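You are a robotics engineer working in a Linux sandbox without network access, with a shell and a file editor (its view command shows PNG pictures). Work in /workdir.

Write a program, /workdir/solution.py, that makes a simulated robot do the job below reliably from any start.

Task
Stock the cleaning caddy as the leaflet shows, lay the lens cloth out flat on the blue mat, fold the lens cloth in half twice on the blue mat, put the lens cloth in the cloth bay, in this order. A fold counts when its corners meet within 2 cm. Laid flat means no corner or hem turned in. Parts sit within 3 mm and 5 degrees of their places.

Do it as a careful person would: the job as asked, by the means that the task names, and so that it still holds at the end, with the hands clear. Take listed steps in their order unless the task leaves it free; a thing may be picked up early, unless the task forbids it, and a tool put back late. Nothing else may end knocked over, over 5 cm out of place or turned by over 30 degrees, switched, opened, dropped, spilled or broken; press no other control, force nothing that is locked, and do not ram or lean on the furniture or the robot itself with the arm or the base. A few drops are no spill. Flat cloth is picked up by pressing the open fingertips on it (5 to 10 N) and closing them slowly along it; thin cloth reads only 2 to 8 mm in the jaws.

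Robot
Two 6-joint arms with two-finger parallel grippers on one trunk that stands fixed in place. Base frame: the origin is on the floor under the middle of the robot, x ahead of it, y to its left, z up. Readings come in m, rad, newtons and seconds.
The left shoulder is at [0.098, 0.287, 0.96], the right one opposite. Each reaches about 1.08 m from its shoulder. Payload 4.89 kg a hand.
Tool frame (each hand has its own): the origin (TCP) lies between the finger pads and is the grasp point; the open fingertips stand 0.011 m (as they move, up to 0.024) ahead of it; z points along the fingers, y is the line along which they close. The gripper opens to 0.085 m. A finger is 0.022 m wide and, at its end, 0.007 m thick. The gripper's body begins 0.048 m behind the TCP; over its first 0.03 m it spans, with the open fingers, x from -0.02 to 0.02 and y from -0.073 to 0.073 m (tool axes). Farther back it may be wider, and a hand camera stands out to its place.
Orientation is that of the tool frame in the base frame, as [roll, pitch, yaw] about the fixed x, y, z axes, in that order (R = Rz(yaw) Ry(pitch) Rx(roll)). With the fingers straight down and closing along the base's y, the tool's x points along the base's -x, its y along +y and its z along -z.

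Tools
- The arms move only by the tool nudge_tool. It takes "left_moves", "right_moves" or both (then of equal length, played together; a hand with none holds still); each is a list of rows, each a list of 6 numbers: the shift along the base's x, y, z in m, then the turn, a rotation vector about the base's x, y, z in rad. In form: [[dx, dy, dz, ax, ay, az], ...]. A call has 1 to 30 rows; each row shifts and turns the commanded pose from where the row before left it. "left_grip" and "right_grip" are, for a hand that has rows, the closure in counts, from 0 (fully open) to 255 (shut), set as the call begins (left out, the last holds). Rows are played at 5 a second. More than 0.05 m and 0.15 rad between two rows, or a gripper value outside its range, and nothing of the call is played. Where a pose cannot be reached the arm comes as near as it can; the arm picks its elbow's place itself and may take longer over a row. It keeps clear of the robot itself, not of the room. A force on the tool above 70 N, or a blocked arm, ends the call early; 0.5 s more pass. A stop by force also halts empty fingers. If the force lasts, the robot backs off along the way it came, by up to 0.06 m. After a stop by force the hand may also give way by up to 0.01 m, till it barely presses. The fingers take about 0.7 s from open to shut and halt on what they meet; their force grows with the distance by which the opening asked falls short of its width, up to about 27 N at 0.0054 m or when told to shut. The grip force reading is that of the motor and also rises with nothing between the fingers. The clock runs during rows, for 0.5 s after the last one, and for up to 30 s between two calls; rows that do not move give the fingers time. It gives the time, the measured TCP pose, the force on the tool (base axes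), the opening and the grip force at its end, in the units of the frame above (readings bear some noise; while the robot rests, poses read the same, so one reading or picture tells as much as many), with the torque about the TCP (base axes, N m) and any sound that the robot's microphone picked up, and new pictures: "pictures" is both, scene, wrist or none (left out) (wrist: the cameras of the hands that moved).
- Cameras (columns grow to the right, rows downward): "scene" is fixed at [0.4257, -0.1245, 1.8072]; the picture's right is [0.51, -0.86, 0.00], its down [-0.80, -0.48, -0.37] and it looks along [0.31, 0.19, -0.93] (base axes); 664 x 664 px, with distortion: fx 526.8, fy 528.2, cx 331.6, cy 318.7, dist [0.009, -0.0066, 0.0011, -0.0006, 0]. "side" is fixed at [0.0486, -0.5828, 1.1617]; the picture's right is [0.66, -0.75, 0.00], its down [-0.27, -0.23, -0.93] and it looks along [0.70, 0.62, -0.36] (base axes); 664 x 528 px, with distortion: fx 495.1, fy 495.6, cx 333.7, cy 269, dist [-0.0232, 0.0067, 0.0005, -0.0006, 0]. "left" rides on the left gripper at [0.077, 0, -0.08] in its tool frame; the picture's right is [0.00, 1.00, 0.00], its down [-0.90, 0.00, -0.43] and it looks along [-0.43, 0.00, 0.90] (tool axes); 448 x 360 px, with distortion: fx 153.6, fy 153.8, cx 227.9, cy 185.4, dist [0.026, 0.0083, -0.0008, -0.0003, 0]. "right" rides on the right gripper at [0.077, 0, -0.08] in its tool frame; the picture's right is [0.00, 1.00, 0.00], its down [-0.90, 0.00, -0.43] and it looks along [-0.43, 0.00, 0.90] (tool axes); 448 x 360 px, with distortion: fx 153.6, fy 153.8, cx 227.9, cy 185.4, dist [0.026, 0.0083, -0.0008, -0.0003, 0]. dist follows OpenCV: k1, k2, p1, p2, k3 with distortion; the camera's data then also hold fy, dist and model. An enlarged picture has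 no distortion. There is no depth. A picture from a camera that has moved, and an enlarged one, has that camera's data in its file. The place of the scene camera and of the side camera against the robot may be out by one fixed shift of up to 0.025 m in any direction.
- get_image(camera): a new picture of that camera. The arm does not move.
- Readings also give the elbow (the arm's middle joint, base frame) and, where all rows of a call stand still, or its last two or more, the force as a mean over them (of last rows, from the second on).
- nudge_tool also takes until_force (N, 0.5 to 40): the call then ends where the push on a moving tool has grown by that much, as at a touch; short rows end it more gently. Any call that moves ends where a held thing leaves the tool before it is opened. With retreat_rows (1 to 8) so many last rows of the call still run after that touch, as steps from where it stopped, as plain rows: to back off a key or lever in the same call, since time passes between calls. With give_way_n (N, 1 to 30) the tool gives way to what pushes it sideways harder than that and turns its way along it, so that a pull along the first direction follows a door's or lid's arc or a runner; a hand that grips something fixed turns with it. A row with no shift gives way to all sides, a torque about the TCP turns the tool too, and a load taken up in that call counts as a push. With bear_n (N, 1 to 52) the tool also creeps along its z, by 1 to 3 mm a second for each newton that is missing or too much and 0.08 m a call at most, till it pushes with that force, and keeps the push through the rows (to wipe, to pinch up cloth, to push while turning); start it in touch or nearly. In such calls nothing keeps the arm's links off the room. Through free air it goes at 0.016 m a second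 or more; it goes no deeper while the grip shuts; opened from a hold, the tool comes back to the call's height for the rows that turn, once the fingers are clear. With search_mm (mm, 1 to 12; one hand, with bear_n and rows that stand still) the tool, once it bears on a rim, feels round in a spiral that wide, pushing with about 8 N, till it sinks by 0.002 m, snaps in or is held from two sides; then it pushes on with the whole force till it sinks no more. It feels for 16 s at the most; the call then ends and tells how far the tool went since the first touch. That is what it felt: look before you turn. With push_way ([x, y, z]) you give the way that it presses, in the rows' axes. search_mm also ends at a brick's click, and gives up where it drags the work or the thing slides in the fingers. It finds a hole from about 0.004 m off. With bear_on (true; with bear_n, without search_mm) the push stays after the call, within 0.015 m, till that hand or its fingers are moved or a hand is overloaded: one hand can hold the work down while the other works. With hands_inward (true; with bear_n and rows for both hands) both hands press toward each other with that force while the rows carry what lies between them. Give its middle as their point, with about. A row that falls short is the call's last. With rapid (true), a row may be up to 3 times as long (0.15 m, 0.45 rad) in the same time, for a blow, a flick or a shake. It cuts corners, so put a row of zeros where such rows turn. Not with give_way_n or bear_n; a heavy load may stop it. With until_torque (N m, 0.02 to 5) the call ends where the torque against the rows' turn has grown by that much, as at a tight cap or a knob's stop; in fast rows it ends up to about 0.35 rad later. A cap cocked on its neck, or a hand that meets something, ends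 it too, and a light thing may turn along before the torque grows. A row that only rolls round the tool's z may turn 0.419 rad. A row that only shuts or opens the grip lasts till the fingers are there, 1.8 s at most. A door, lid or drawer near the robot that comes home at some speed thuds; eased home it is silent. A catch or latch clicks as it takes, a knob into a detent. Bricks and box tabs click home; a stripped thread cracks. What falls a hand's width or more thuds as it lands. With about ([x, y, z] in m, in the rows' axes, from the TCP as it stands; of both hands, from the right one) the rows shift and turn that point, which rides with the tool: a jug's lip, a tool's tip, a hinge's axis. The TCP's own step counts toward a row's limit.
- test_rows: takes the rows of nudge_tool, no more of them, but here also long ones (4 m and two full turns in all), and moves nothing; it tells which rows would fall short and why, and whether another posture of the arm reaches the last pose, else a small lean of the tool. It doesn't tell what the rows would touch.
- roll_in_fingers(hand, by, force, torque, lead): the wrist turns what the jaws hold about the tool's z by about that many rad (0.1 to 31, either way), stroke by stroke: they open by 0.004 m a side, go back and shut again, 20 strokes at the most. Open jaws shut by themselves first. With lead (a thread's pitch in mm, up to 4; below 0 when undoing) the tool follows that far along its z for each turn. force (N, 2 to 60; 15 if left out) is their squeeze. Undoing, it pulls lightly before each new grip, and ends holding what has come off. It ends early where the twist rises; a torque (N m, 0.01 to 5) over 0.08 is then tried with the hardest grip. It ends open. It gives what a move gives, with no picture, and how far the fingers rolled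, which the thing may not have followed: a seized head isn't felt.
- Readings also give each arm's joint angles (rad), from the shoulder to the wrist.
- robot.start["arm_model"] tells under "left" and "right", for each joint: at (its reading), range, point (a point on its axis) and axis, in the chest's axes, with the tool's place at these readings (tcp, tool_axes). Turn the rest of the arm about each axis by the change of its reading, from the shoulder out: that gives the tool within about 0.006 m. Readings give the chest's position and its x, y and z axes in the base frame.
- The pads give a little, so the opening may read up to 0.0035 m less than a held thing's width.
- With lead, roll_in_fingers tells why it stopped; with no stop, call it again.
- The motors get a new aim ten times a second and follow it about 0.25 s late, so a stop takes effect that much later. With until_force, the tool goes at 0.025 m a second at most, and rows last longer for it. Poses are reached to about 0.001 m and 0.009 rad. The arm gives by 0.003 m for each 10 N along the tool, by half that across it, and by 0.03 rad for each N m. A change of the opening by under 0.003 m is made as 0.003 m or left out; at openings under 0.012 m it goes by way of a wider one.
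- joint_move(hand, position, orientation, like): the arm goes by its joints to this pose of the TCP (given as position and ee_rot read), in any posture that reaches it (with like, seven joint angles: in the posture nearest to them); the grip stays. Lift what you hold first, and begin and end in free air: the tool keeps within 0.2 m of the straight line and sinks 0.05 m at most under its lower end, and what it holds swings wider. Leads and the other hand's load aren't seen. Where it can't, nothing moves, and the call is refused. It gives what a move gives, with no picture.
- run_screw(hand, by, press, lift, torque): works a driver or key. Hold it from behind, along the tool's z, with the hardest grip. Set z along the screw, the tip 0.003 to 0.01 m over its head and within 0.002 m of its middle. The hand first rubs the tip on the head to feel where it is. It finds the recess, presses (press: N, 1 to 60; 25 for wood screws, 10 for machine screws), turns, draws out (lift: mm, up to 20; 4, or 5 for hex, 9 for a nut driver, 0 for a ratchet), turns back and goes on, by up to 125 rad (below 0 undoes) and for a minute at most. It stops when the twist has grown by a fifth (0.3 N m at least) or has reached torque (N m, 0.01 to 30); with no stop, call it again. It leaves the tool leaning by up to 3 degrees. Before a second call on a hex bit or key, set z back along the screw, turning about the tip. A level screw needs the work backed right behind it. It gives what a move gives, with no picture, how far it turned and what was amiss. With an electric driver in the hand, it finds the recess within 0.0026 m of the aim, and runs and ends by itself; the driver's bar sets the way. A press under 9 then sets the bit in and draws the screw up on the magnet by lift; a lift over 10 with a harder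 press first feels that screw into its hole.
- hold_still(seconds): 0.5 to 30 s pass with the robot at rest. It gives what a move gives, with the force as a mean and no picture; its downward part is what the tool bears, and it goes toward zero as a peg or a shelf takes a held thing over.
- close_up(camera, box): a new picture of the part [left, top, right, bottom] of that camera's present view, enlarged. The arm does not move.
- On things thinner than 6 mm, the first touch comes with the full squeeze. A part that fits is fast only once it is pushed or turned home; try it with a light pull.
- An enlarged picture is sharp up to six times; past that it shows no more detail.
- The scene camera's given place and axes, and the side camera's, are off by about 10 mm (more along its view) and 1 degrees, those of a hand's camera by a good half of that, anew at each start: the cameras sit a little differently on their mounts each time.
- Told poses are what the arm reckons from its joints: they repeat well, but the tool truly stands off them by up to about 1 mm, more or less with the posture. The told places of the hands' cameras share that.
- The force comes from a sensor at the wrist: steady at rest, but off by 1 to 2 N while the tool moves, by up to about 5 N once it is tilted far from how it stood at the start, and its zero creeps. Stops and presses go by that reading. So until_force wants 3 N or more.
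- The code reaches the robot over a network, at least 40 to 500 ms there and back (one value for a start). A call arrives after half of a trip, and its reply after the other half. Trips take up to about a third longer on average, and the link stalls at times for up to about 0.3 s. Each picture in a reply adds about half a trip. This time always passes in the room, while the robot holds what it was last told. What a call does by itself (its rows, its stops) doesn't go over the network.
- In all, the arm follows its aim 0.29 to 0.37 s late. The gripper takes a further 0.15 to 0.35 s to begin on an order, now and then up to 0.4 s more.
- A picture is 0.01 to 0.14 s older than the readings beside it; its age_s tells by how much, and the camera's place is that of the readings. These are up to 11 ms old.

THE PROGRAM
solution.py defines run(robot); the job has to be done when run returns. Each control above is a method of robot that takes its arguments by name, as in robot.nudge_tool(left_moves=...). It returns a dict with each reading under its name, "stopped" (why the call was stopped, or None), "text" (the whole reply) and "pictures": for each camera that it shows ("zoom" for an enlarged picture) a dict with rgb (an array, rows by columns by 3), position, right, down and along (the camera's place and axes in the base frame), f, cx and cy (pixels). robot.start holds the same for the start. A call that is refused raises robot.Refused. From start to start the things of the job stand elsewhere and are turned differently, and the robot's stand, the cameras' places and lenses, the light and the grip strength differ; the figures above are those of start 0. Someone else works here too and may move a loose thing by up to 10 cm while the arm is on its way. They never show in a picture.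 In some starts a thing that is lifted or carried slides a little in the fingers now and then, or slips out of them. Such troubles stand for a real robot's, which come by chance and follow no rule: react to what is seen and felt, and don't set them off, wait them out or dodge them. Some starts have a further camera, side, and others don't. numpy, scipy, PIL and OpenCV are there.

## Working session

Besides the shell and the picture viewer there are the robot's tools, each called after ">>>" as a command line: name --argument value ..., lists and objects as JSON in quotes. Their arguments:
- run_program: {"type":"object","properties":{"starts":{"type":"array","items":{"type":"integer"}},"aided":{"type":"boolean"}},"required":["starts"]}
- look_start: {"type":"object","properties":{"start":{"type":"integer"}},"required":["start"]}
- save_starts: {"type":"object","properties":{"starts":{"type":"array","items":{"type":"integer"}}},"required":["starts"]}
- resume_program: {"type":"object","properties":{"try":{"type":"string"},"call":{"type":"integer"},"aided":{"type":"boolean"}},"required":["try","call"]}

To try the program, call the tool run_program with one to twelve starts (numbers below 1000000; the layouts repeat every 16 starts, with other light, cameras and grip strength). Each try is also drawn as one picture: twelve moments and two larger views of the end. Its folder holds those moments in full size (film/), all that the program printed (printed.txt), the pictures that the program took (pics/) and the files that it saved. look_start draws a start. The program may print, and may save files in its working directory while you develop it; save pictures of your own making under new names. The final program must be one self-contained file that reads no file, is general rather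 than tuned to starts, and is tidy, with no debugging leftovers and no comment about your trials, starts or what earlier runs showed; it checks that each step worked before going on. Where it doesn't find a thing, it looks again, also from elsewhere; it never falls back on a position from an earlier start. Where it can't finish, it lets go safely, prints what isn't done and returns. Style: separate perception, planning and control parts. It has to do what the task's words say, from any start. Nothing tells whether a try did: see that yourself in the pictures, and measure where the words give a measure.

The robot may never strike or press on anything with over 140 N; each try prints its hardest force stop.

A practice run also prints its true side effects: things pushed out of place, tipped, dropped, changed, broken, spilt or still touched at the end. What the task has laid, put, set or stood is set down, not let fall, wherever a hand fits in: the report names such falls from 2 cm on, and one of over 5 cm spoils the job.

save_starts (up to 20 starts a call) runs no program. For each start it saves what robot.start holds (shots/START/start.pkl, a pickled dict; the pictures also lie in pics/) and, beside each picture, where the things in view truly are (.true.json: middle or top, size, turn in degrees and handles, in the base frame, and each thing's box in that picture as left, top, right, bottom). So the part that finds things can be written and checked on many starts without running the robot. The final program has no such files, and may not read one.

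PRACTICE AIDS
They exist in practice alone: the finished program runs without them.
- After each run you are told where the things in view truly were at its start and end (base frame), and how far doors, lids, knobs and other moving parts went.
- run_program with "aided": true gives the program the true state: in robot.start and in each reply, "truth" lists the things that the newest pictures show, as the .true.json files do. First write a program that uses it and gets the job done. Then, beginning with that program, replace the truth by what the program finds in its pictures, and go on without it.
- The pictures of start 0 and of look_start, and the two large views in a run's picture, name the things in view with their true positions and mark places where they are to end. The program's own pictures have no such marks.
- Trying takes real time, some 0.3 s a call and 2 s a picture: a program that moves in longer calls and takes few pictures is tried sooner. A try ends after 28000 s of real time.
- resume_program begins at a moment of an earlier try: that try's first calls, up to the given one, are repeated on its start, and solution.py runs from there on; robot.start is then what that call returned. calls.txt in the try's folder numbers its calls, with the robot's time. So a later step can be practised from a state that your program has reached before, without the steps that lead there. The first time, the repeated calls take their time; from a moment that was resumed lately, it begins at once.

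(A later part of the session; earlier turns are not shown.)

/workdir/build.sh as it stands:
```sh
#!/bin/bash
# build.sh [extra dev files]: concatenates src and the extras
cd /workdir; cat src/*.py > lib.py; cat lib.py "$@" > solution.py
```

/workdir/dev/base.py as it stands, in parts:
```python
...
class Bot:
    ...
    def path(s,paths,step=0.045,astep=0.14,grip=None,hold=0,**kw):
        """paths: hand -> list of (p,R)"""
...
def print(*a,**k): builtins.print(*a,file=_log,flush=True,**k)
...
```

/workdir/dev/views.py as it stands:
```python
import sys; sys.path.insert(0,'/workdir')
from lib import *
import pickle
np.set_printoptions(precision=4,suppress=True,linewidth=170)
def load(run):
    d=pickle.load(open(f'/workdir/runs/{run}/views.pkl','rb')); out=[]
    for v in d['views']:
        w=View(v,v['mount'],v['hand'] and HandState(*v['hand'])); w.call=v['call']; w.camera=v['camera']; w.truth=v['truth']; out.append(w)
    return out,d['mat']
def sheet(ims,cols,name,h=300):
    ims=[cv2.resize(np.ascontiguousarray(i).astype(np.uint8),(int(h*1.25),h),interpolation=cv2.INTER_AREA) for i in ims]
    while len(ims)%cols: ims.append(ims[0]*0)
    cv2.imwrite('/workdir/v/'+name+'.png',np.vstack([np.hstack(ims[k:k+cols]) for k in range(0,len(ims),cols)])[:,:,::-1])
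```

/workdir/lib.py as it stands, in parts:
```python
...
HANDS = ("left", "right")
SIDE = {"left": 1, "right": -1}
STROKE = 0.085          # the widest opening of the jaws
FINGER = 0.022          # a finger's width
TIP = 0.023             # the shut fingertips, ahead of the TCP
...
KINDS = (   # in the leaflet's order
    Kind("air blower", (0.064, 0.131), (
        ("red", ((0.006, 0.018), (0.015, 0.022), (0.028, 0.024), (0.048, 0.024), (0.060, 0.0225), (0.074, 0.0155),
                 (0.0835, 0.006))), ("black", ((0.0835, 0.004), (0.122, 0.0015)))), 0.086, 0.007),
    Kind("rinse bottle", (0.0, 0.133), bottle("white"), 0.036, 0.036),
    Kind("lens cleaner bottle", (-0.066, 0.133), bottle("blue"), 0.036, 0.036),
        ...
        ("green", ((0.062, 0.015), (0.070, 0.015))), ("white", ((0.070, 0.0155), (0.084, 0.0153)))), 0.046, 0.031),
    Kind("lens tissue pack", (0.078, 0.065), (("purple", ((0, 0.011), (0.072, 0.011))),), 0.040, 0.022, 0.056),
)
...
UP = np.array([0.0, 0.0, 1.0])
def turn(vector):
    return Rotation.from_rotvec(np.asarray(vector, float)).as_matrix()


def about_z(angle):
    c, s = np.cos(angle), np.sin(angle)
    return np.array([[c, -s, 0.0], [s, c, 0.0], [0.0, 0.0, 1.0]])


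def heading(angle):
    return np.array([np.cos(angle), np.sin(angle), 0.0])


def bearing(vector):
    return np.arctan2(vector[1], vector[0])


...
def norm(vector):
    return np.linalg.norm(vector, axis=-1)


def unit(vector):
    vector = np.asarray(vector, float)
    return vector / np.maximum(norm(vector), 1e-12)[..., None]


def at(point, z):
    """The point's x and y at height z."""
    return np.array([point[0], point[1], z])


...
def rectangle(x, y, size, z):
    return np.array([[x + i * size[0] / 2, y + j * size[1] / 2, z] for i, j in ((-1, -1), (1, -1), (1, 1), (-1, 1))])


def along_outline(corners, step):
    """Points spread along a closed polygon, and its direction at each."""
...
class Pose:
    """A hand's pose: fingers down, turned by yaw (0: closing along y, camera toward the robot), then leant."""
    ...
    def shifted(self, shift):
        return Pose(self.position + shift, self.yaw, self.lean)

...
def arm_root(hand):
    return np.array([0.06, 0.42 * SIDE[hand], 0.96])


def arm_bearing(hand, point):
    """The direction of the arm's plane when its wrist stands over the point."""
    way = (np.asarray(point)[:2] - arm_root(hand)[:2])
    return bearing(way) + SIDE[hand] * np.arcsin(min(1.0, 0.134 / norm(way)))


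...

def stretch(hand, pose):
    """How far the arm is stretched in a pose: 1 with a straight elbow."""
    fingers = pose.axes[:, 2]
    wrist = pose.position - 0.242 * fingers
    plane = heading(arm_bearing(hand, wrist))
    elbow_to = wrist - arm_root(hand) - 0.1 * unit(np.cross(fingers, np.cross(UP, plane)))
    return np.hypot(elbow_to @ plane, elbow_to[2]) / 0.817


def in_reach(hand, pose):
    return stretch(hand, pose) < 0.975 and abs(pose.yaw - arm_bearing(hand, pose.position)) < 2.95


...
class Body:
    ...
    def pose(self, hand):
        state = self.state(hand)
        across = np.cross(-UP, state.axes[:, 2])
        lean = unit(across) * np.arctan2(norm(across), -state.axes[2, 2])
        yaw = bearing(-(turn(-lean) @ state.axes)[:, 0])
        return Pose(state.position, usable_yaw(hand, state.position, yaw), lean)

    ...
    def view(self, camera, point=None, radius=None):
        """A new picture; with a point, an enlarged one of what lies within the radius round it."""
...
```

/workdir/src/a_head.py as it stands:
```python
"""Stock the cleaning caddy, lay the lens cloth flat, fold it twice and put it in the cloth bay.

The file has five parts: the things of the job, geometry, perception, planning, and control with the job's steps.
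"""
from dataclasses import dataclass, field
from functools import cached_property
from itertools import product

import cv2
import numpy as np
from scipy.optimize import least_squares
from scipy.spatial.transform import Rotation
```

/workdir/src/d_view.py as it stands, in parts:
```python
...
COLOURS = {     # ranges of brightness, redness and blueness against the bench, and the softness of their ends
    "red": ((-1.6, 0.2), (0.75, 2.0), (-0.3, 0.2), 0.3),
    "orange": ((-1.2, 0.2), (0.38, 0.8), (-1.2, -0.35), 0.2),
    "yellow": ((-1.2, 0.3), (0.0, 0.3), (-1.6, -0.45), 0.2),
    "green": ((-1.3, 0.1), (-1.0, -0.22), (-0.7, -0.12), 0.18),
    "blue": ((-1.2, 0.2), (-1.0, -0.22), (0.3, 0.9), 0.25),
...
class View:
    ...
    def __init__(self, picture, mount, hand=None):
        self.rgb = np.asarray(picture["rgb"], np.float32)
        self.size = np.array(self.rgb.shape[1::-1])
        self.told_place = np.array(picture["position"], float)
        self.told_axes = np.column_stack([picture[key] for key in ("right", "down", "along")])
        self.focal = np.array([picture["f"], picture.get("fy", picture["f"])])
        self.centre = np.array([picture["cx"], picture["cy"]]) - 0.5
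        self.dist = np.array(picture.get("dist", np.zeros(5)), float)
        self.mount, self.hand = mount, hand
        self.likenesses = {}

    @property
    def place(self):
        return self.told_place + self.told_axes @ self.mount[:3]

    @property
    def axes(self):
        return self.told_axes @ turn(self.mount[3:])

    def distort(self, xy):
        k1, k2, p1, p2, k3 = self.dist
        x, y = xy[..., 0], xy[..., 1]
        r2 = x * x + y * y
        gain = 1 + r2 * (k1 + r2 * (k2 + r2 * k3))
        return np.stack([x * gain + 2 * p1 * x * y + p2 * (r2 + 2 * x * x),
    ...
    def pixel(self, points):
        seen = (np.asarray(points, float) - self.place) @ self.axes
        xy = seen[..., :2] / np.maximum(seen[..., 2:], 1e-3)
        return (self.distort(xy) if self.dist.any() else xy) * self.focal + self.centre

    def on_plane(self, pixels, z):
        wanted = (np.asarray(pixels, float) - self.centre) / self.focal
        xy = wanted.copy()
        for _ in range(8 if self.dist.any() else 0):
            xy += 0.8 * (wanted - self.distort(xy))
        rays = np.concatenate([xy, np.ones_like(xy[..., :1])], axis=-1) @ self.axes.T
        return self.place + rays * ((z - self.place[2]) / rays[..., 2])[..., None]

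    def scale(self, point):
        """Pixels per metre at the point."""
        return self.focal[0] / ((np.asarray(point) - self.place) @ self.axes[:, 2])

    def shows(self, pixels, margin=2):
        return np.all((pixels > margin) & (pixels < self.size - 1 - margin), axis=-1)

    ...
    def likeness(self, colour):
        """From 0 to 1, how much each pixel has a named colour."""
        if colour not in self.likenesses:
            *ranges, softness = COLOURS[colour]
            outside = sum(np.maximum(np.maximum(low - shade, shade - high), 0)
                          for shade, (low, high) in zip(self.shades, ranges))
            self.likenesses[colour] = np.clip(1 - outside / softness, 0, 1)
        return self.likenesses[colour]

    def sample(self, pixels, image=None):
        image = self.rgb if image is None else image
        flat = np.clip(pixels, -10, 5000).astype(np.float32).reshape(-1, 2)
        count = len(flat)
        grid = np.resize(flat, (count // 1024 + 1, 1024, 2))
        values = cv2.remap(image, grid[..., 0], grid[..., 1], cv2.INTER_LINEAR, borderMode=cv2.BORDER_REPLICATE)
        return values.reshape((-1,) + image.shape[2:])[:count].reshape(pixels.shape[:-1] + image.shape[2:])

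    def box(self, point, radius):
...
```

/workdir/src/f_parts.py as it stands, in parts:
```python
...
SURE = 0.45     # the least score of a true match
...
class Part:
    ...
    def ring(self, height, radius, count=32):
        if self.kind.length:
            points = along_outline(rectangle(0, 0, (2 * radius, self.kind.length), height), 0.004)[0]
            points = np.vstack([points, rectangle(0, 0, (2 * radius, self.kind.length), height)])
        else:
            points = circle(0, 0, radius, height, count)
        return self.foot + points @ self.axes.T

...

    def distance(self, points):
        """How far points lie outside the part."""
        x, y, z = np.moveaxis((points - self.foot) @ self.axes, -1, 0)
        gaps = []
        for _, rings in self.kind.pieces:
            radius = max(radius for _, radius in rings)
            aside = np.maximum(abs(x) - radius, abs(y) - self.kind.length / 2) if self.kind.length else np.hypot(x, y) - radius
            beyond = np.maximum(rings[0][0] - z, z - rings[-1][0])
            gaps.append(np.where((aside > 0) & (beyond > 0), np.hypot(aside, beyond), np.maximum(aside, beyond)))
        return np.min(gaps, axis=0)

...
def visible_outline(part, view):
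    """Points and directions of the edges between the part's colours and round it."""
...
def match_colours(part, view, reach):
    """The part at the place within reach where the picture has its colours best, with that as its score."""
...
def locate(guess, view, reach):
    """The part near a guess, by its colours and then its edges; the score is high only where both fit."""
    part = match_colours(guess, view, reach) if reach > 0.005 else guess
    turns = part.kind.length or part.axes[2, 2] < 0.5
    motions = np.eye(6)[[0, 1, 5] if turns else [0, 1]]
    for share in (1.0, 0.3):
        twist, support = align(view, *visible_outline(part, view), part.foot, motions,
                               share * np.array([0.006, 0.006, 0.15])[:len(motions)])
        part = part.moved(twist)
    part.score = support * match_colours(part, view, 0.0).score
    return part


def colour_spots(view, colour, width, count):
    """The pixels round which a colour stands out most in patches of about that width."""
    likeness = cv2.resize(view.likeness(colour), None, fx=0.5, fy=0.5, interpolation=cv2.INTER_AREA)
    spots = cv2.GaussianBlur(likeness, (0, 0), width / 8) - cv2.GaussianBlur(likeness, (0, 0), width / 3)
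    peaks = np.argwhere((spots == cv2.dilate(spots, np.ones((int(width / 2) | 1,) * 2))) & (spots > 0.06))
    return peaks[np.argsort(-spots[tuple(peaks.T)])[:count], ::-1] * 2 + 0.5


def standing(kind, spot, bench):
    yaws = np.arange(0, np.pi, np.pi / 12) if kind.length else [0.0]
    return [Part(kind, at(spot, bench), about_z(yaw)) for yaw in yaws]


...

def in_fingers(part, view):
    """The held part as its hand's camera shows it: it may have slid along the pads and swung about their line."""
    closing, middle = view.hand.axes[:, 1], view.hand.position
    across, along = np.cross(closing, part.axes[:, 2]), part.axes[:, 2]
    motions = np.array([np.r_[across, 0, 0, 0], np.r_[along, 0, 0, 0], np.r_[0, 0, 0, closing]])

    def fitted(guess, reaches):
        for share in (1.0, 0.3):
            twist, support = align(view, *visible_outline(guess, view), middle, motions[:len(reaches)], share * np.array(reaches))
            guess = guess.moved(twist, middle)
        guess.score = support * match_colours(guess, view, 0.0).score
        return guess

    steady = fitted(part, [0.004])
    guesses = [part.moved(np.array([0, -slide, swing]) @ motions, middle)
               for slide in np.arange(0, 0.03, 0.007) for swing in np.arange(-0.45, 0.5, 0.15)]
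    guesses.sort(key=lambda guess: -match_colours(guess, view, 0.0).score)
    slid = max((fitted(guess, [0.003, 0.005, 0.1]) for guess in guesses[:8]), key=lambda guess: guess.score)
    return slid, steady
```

```bash
cd /workdir && python3 - <<'E'
p='/workdir/src/f_parts.py'; s=open(p).read()
s=s[:s.index('def in_fingers')]
s=s.replace('''            points = along_outline(rectangle(0, 0, (2 * radius, self.kind.length), height), 0.004)[0]
            points = np.vstack([points, rectangle(0, 0, (2 * radius, self.kind.length), height)])
''','''            corners = rectangle(0, 0, (2 * radius, self.kind.length), height)
            points = np.vstack([np.linspace(a, b, count // 4, False) for a, b in zip(corners, np.roll(corners, -1, axis=0))])
''')
s=s.replace('''    def distance(self, points):''','''    def skin(self, step):
        """Points on the part's side and top, and the outward direction at each."""
        profile = np.array([ring for _, rings in self.kind.pieces for ring in rings] + [(self.kind.height, 0.001)])
        lengths = np.r_[0, np.cumsum(norm(np.diff(profile, axis=0)))]
        marks = np.arange(0, lengths[-1], step)
        points = np.array([self.ring(*ring, 48) for ring in zip(*(np.interp(marks, lengths, c) for c in profile.T))])
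        normals = np.cross(np.roll(points, -1, axis=1) - np.roll(points, 1, axis=1), np.gradient(points, axis=0))
        return points.reshape(-1, 3), unit(normals).reshape(-1, 3)

    @property
    def upright(self):
        return self.axes[2, 2] > 0.9

    def distance(self, points):''')
s=s.replace("turns = part.kind.length or part.axes[2, 2] < 0.5","turns = part.kind.length or not part.upright")
a=s.index('def standing('); 
s=s[:a]+'''def attitudes(kind, lying):
    """The turns in which a part can rest, each with the height of its foot's middle over the floor."""
    if not lying:
        return [(about_z(yaw), 0.0) for yaw in (np.arange(12) * np.pi / 12 if kind.length else [0.0])]
    on_side = turn([0, np.pi / 2, 0])
    rests = [(on_side, kind.radius)] + [(on_side @ about_z(np.pi / 2), kind.length / 2)] * bool(kind.length)
    return [(about_z(yaw) @ axes, lift) for axes, lift in rests for yaw in np.arange(24) * np.pi / 12]


def search(kind, view, floor, allowed, lying=False):
    """The best match for a part anywhere in the view where `allowed` holds, or None."""
    width = 0.03 * view.scale(view.on_plane(view.size / 2, floor))
    marks = {colour: (rings[0][0] + rings[-1][0]) / 2 if lying else rings[-1][0] - 0.004
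             for colour, rings in kind.pieces if colour not in ("metal", "glass")}
    rough = []
    for colour, height in marks.items():
        spots = [spot for spot in colour_spots(view, colour, width, 20)
                 if allowed(view.on_plane(spot, floor + (kind.radius if lying else height)))]
        for spot in spots[:8 // len(marks) + 2]:
            guesses = [Part(kind, view.on_plane(spot, floor + lift + height * axes[2, 2]) - height * axes[:, 2], axes)
                       for axes, lift in attitudes(kind, lying)]
            rough += sorted((match_colours(guess, view, 0.025) for guess in guesses), key=worst_last)[:1 + 2 * lying]
            if colour == "white" and not lying:
                rough.append(match_colours(guesses[0], view, 0.0))
    found = [locate(part, view, 0.005) for part in sorted(rough, key=worst_last)[:10 + 6 * lying] if part.score > 0.4]
    return min((part for part in found if allowed(part.middle)), key=worst_last, default=None)


def worst_last(match):
    return -match.score


def survey(kinds, views, floor, allowed, fallen=()):
    """Where these kinds are, the plainest first, each keeping the others off its place. `fallen` ones may lie."""
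    found = {}

    def free(spot):
        return allowed(spot) and all(part.distance(at(spot, part.middle[2])) > 0.008 for part in found.values())

    for kind in sorted(kinds, key=lambda kind: (kind in fallen, sum(colour == "white" for colour, _ in kind.pieces))):
        parts = [search(kind, view, floor, free, lying) for view in views for lying in {False, kind in fallen}]
        part = min(filter(None, parts), key=worst_last, default=None)
        if part and part.score > SURE:
            found[kind] = part
    return found


def clear_of_fingers(points, view):
    """Which points a hand's camera sees past its fingers."""
    points, eye = ((place - view.hand.position) @ view.hand.axes for place in (points, view.place))
    _, y, z = (eye + (points - eye) * ((eye[0] - FINGER / 2) / (eye[0] - points[:, :1]))).T
    return (points[:, 0] > FINGER / 2) | (z > TIP + 0.002) | (abs(y) < view.hand.opening / 2 - 0.001)


def slippage(part, before, after):
    """How a part has moved in the fingers between two views of its hand.

    `part` is as it stood in the first view. Gives it as it stands in the second; the score tells how well it is known.
    """
    points, normals = part.skin(0.0012)
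    points = points[(np.sum(normals * unit(before.place - points), axis=1) > 0.3) & clear_of_fingers(points, before)
                    & before.shows(before.pixel(points))]
    points = points[::len(points) // 700 + 1]
    outline = visible_outline(part, before)[0]
    outline = outline[clear_of_fingers(outline, before) & before.shows(before.pixel(outline))]
    closing, along = before.hand.axes[:, 1], part.axes[:, 2]
    motions = np.array([np.r_[np.cross(closing, along), 0, 0, 0], np.r_[along, 0, 0, 0], np.r_[0, 0, 0, closing]])
    carry = after.hand.axes @ before.hand.axes.T

    def pattern(view, pixels, blur):
        values = view.sample(pixels, view.detail(blur, 0.004 * view.scale(view.hand.position)))
        values = values - values.mean(axis=-2, keepdims=True)
        return values / np.sqrt(np.sum(values ** 2 + 0.02 ** 2, axis=(-2, -1), keepdims=True))

    def scores(amounts, blur):
        twists = amounts @ motions
        turns = carry @ turn(twists[:, 3:])
        on_skin, on_outline = (after.pixel((spots - before.hand.position) @ turns.transpose(0, 2, 1)
                                           + (after.hand.position + twists[:, :3] @ carry.T)[:, None])
                               for spots in (points, outline))
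        alike = np.sum(pattern(after, on_skin, blur) * pattern(before, before.pixel(points), blur), axis=(1, 2))
        return (alike + after.sample(on_outline, after.steepness(blur)).mean(axis=1)) / 2

    def grid(*ranges):
        return np.array(list(product(*ranges)))

    rough = grid(np.arange(-3, 4) * 0.002, np.arange(-14, 2) * 0.002, np.arange(-8, 9) * 0.06)
    guesses = np.vstack([rough[np.argsort(-scores(rough, 4.0))[:8]], np.zeros(3)])
    for share, blur in ((0.5, 2.5), (0.5, 2.5), (0.25, 1.5), (0.25, 1.5), (0.12, 1.5)):
        nearby = guesses[:, None] + share * grid(*[range(-2, 3)] * 3) * [0.002, 0.002, 0.06]
        merits = scores(nearby.reshape(-1, 3), blur).reshape(len(guesses), -1)
        guesses = nearby[np.arange(len(guesses)), merits.argmax(axis=1)]
    best = guesses[merits.max(axis=1).argmax()]
    still = scores(grid([-0.0003, 0, 0.0003], [-0.0005, 0, 0.0005], [-0.01, 0, 0.01]), 1.5).max()
    return best, merits.max(), still


'''
s=s.replace('''    @property
    def upright(self):''','''    @property
    def middle(self):
        return self.foot + self.axes[:, 2] * self.kind.height / 2

    @property
    def upright(self):''')
open(p,'w').write(s)
p='/workdir/src/d_view.py'; s=open(p).read()
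s=s.replace('''        self.likenesses = {}
''','''        self.likeness, self.detail, self.steepness = map(cache, (self.likeness, self.detail, self.steepness))
''')
s=s.replace('''        if colour not in self.likenesses:
            *ranges, softness = COLOURS[colour]
            outside = sum(np.maximum(np.maximum(low - shade, shade - high), 0)
                          for shade, (low, high) in zip(self.shades, ranges))
            self.likenesses[colour] = np.clip(1 - outside / softness, 0, 1)
        return self.likenesses[colour]
''','''        *ranges, softness = COLOURS[colour]
        outside = sum(np.maximum(np.maximum(low - shade, shade - high), 0) for shade, (low, high) in zip(self.shades, ranges))
        return np.clip(1 - outside / softness, 0, 1)

    def detail(self, fine, coarse):
        """The picture's pattern between two sizes, in pixels, free of the light's strength."""
        logs = np.log(self.rgb + 20)
        return cv2.GaussianBlur(logs, (0, 0), fine) - cv2.GaussianBlur(logs, (0, 0), coarse)

    def steepness(self, blur):
        """From 0 to 1, how much each pixel lies on a step of colour."""
        slopes = np.gradient(cv2.GaussianBlur(np.log(self.rgb + 20), (0, 0), blur), axis=(0, 1))
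        return np.tanh(np.sqrt(sum(slope ** 2 for slope in slopes).mean(axis=-1)) * blur / 0.1).astype(np.float32)
''')
open(p,'w').write(s)
p='/workdir/src/a_head.py'; s=open(p).read()
s=s.replace("import cached_property","import cache, cached_property")
open(p,'w').write(s)
E
./build.sh; cat > dev/t10.py <<'E'
import sys; sys.path.insert(0,'/workdir/dev')
from views import *
import time,dataclasses
H={}
for s in (0,2,3,4,13,7,11):
    a,_=load(f'022_start{s}')
    for u,v in zip(a,a[1:]):
        if v.camera=='left' and u.camera=='left' and v.call==u.call+1 and v.hand.opening<0.055 and not v.dist.any():
            k=min((k for k in KINDS if k.name in v.truth),key=lambda k:norm(np.array(v.truth[k.name]['centre'])-v.hand.position)); t=v.truth[k.name]
            if k is KINDS[0] and s%3: continue
            H.setdefault(k,[]).append((s,v,t))
for k,l in H.items():
    s0,v0,t0=l[0]; p=Part(k,np.array(t0['centre'])-UP*k.height/2,about_z(bearing(v0.hand.axes[:,1])))
    for s,v,t in l[1:]:
        T=time.time(); b,sc,st=slippage(p,v0,v)
        d=(np.array(t['centre'])-v.hand.position)@v.hand.axes-(np.array(t0['centre'])-v0.hand.position)@v0.hand.axes
        print(k.name[:10].ljust(10),s,'true',(d*1000).round(1),t['tilt'],'pitch %.2f'%norm(v.hand.axes[:2,2]),'est',(b*[1000,1000,57.3]).round(1),'%.2f still %.2f'%(sc,st),'%.1fs'%(time.time()-T))
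E
python3 dev/t10.py
```

```text
air blower 3 true [0.5 0.8 1.6] 0 pitch 0.00 est [-3.5  2.  -0.9] 0.91 still 0.89 0.3s
rinse bott 2 true [ 1.6  0.9 -1.5] 1 pitch 0.00 est [-2.2  4.2 -0.9] 0.58 still 0.54 0.3s
rinse bott 3 true [-0.1  0.   2.3] 0 pitch 0.00 est [ 0.5 -0.5  0. ] 0.62 still 0.62 0.3s
rinse bott 4 true [ 0.4  1.  -1.1] 0 pitch 0.00 est [-2.2  3.7 -0.9] 0.73 still 0.68 0.3s
rinse bott 13 true [-3.5  0.6 14.1] 15 pitch 0.00 est [  9.  -17.5  15.1] 0.44 still 0.15 0.3s
rinse bott 7 true [-0.4  0.8  1.3] 0 pitch 0.00 est [-0.5  0.8 -0.4] 0.64 still 0.64 0.3s
rinse bott 11 true [ 0.7  0.2 -1.2] 1 pitch 0.01 est [0.2 1.5 0. ] 0.66 still 0.62 0.3s
lens clean 2 true [ 0.  -0.7  0. ] 1 pitch 0.00 est [0.5 0.5 0. ] 0.79 still 0.78 0.3s
lens clean 3 true [-0.2 -0.3  1.3] 0 pitch 0.00 est [-0.2 -0.5  0. ] 0.74 still 0.74 0.3s
lens clean 4 true [ 0.   1.1 -2.1] 1 pitch 0.00 est [-1.   2.8 -0.9] 0.81 still 0.79 0.3s
lens clean 7 true [0.2 0.  0. ] 0 pitch 0.00 est [0.  0.5 0. ] 0.78 still 0.78 0.3s
lens clean 11 true [ 1.  -0.7 -0.5] 0 pitch 0.00 est [0.3 1.  0. ] 0.83 still 0.83 0.3s
loupe      2 true [1.4 1.  1.5] 0 pitch 0.00 est [-1.  -0.3 -0.4] 0.62 still 0.61 0.4s
loupe      3 true [-1.   1.   1.2] 0 pitch 0.00 est [ 10.2 -20.5  13.3] 0.56 still 0.45 0.3s
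loupe      4 true [3.3 1.5 1.4] 0 pitch 0.01 est [-1.5 -2.  -0.4] 0.63 still 0.40 0.3s
loupe      13 true [1.3 0.5 0.9] 0 pitch 0.00 est [-2.   2.8  4.7] 0.67 still 0.66 0.3s
loupe      7 true [6.4 1.  2.3] 0 pitch 0.25 est [ 2.  -2.5 14.2] 0.72 still 0.46 0.4s
loupe      11 true [ 0.7  1.2 -0.8] 0 pitch 0.00 est [0.5 0.2 0. ] 0.76 still 0.76 0.4s
lens brush 2 true [-0.1  1.3  1.3] 0 pitch 0.00 est [  8.  -10.    2.6] 0.80 still 0.74 0.4s
lens brush 3 true [-1.3  0.9  1. ] 1 pitch 0.00 est [ 1.5 -2.5 -0.4] 0.87 still 0.85 0.3s
lens brush 4 true [-0.5  1.2 -2.6] 0 pitch 0.00 est [ 1.8 -1.5  0.4] 0.87 still 0.86 0.3s
lens brush 13 true [ 0.1  0.8 10.2] 1 pitch 0.00 est [-1.2 -7.5 -2.1] 0.84 still 0.52 0.3s
lens brush 7 true [-0.1  0.2 -0.6] 1 pitch 0.01 est [ 0.5 -0.3 -0.4] 0.86 still 0.86 0.3s
lens brush 11 true [ 0.6  0.9 -0.4] 1 pitch 0.01 est [ 10.2 -13.    4.3] 0.79 still 0.67 0.3s
swab tube  2 true [1.5 0.4 1.6] 0 pitch 0.00 est [ 0.2 -1.5  0.4] 0.89 still 0.87 0.3s
swab tube  3 true [0.  0.1 1.7] 1 pitch 0.00 est [ 0.5 -1.8  0.4] 0.85 still 0.83 0.3s
swab tube  4 true [-0.6  0.6 -1.4] 0 pitch 0.00 est [-0.5  1.2  0. ] 0.81 still 0.81 0.3s
swab tube  13 true [ 0.6 -0.3  0.5] 1 pitch 0.01 est [-0.2 -0.3  0. ] 0.82 still 0.82 0.3s
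swab tube  7 true [-0.3  0.5  1. ] 0 pitch 0.00 est [ 1.3 -1.   0.4] 0.86 still 0.84 0.3s
swab tube  11 true [0.4 1.  0.5] 1 pitch 0.00 est [ 2.2 -1.5  0.9] 0.89 still 0.82 0.3s
lens tissu 2 true [3.9 0.3 2.4] 0 pitch 0.25 est [ 7.7 -3.3 20.2] 0.56 still 0.40 0.3s
lens tissu 3 true [ 4.5 -0.   3.9] 0 pitch 0.25 est [ 8.  -4.  19.4] 0.51 still 0.33 0.3s
lens tissu 4 true [ 0.1 -0.5 -1.9] 0 pitch 0.00 est [-1.3  1.3  0. ] 0.70 still 0.67 0.3s
lens tissu 13 true [ 0.3  0.6 -0.4] 1 pitch 0.01 est [0.5 0.5 0. ] 0.64 still 0.63 0.3s
lens tissu 11 true [5.3 0.5 2.6] 1 pitch 0.25 est [ 7.8 -2.  20.6] 0.54 still 0.39 0.3s
```

```bash
cd /workdir && python3 - <<'E'
p='/workdir/src/m_arm.py'; s=open(p).read()
a=s.index('def stretch('); b=s.index('def in_reach(')
s=s[:a]+'''def wrist_joints(hand, pose):
    """The forearm's end, the two wrist joints after it, and the direction of the arm's plane."""
    fingers = pose.axes[:, 2]
    second = pose.position - 0.242 * fingers
    plane = heading(arm_bearing(hand, second))
    across = np.cross(UP, plane)
    first = second - 0.1 * unit(np.cross(fingers, across))
    return first + 0.134 * SIDE[hand] * across, first, second, plane


def stretch(hand, pose):
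    """How far the arm is stretched in a pose: 1 with a straight elbow."""
    return norm(wrist_joints(hand, pose)[0] - arm_root(hand)) / (UPPER_ARM + FOREARM)


def arm_balls(hand, pose):
    """Middles and radii of balls that fill the arm from the elbow to the fingers."""
    end, first, second, plane = wrist_joints(hand, pose)
    way = end - arm_root(hand)
    length = norm(way)
    along = min(UPPER_ARM, (UPPER_ARM ** 2 - FOREARM ** 2 + length ** 2) / (2 * length))
    elbow = arm_root(hand) + unit(way) * along + np.cross(unit(way), np.cross(UP, plane)) * np.sqrt(UPPER_ARM ** 2 - along ** 2)
    x, y, z = pose.axes.T
    links = ((elbow, end, 0.05), (end, first + 0.1 * (first - end), 0.05), (first, second + 0.2 * (second - first), 0.05),
             (second, pose.position - 0.1 * z, 0.045), (pose.position - 0.07 * z - 0.05 * y, pose.position - 0.07 * z + 0.05 * y, 0.025),
             (pose.position - 0.08 * z, pose.position - 0.08 * z + 0.08 * x, 0.03))
    return np.vstack([np.linspace(a, b, 6) for a, b, _ in links]), np.repeat([radius for _, _, radius in links], 6)


def arms_apart(poses):
    """The gap between the two arms in these poses."""
    (left, left_radii), (right, right_radii) = (arm_balls(hand, poses[hand]) for hand in HANDS)
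    return (norm(left[:, None] - right) - left_radii[:, None] - right_radii).min()


'''+s[b:]
open(p,'w').write(s)
p='/workdir/src/b_things.py'; s=open(p).read()
s=s.replace('STROKE = 0.085 ','UPPER_ARM, FOREARM = 0.425, 0.392\nSTROKE = 0.085 ')
s=s.replace('(0.078, 0.065)','(0.0783, 0.0645)')
open(p,'w').write(s)
E
./build.sh; cat > dev/t11.py <<'E'
import sys; sys.path.insert(0,'/workdir')
from lib import *
import pickle,re
R=[]
for s in (0,4):
    for n,g,t in pickle.load(open(f'/workdir/runs/022_start{s}/clear.pkl','rb')):
        P={h:Pose(*g[h]) for h in HANDS}; hit='other arm' in t
        row=n+10
        if hit: row=min(int(x) for x in re.findall(r'row (\d+): the arm would meet the other',t))
        sh=(n+10-row)/10
        gap=arms_apart({h:P[h].shifted(sh*np.array([-0.05,SIDE[h]*0.25,0])) for h in HANDS})
        prev=arms_apart({h:P[h].shifted((sh+0.1)*np.array([-0.05,SIDE[h]*0.25,0])) for h in HANDS})
        R.append((hit,gap,prev,'short' in t))
R=np.array(R,float)
print('hit gap',np.sort(R[R[:,0]==1,1]*1000).round(0)); print('hit prev',np.sort(R[R[:,0]==1,2]*1000).round(0)); print('free',np.sort(R[R[:,3]==0,1]*1000).round(0)[:40])
E
python3 dev/t11.py
```

```text
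hit gap [-78. -74. -74. -72. -71. -69. -68. -63. -61. -59. -59. -58. -58. -56.
 -56. -56. -50. -50. -49. -48. -48. -47. -46. -46. -45. -42. -41. -41.
 -40. -40. -38. -36. -34. -33. -32. -31. -30. -29. -29. -28. -27. -15.]
hit prev [-44. -37. -36. -33. -32. -32. -28. -25. -25. -24. -24. -21. -21. -19.
 -19. -16. -15. -14. -14. -14. -14. -11. -11.  -9.  -5.  -3.  -1.   1.
   1.   2.   2.   3.   7.   9.   9.  12.  14.  15.  15.  16.  20.  20.]
free [-79. -78. -56. -54. -54. -53. -49. -46. -45. -43. -43. -42. -41. -40.
 -39. -39. -39. -36. -35. -34. -33. -32. -32. -31. -30. -24. -23. -23.
 -22. -20. -20. -20. -19. -19. -18. -16. -16. -16. -15. -14.]
```

```bash
cd /workdir && cat > dev/t11.py <<'E'
import sys; sys.path.insert(0,'/workdir')
from lib import *
import pickle,re
from scipy.optimize import differential_evolution
np.set_printoptions(precision=3,suppress=True,linewidth=170)
D=[]
def links(hand,pose):
    B,_=arm_balls(hand,pose); B=B.reshape(6,6,3); end,first,second,_=wrist_joints(hand,pose); x,y,z=pose.axes.T
    return np.array([B[0,0],end,first,second,pose.position,x,y,z])
for s in (0,4):
    for n,g,t in pickle.load(open(f'/workdir/runs/022_start{s}/clear.pkl','rb')):
        P={h:Pose(*g[h]) for h in HANDS}; at_=lambda sh:[links(h,P[h].shifted(sh*np.array([-0.05,SIDE[h]*0.25,0]))) for h in HANDS]
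        m=re.findall(r'row (\d+): the arm would meet the other arm; short by ([\d.]+)',t)
        if m:
            row=min(int(a) for a,b in m); sh=(n+10-row)/10; short=[float(b) for a,b in m if int(a)==row]
            D.append((1,at_(sh+(sum(short)+0.003*(2-len(short)))/2/0.255)))
        elif 'short' not in t: D.append((0,at_(0)))
hit=np.array([d[0] for d in D])==1; L=np.array([d[1] for d in D])
def gaps(q):
    e,end,f,s,p,x,y,z=[L[:,:,k] for k in range(8)]
    segs=[(e,end),(end,f+q[6]*(f-end)),(f-q[7]*(s-f),s+q[8]*(s-f)),(s-q[9]*z,p-0.1*z),(p-0.06*z-0.04*y,p-0.06*z+0.04*y),(p-0.08*z,p-0.08*z+0.08*x)]
    t=np.linspace(0,1,6)[:,None]; B=np.concatenate([a[:,:,None]+(b-a)[:,:,None]*t for a,b in segs],2); r=np.repeat(q[:6],6)
    G=norm(B[:,0,:,None]-B[:,1,None])-r[:,None]-r
    return G.reshape(len(G),-1)
def cost(q):
    g=gaps(q).min(1); return np.abs(g[hit]).sum()+2*np.maximum(-g[~hit],0).sum()
r=differential_evolution(cost,[(0.03,0.06)]*4+[(0.015,0.04),(0.01,0.04),(-0.3,0.4),(-0.5,0.6),(-0.2,0.6),(-0.04,0.06)],maxiter=25,popsize=8,seed=0,polish=False)
print(r.x); G=gaps(r.x); g=G.min(1); k=G.argmin(1)
print([(int(1000*a),int(b//36//6),int(b%36//6)) for a,b in zip(g[hit],k[hit])]); print(np.sort(g[~hit])[:12])
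E
time python3 dev/t11.py
```

```text
[ 0.043  0.033  0.033  0.03   0.016  0.01  -0.021 -0.31   0.246  0.007]
[(-17, 5, 4), (10, 2, 2), (-1, 2, 2), (-4, 3, 5), (-6, 2, 1), (-10, 3, 5), (13, 2, 1), (3, 2, 2), (-6, 1, 2), (1, 2, 2), (7, 1, 2), (4, 2, 1), (14, 2, 2), (2, 2, 2), (4, 2, 2), (1, 2, 2), (13, 2, 1), (11, 2, 2), (6, 2, 2), (7, 2, 2), (0, 5, 4), (-16, 2, 2), (3, 4, 5), (2, 2, 2), (-9, 2, 2), (6, 2, 2), (-6, 2, 2), (-1, 2, 2), (27, 1, 2), (0, 2, 1), (12, 2, 1), (-23, 2, 2), (0, 2, 2), (6, 3, 4), (4, 2, 2), (9, 2, 2), (10, 1, 2), (7, 2, 2), (3, 2, 2), (-10, 1, 2), (9, 2, 2), (-16, 3, 5)]
[-0.045 -0.044 -0.021 -0.02  -0.018 -0.018 -0.011 -0.011 -0.01  -0.008 -0.007 -0.007]
real	0m18.182s
user	0m14.665s
sys	0m3.668s
```

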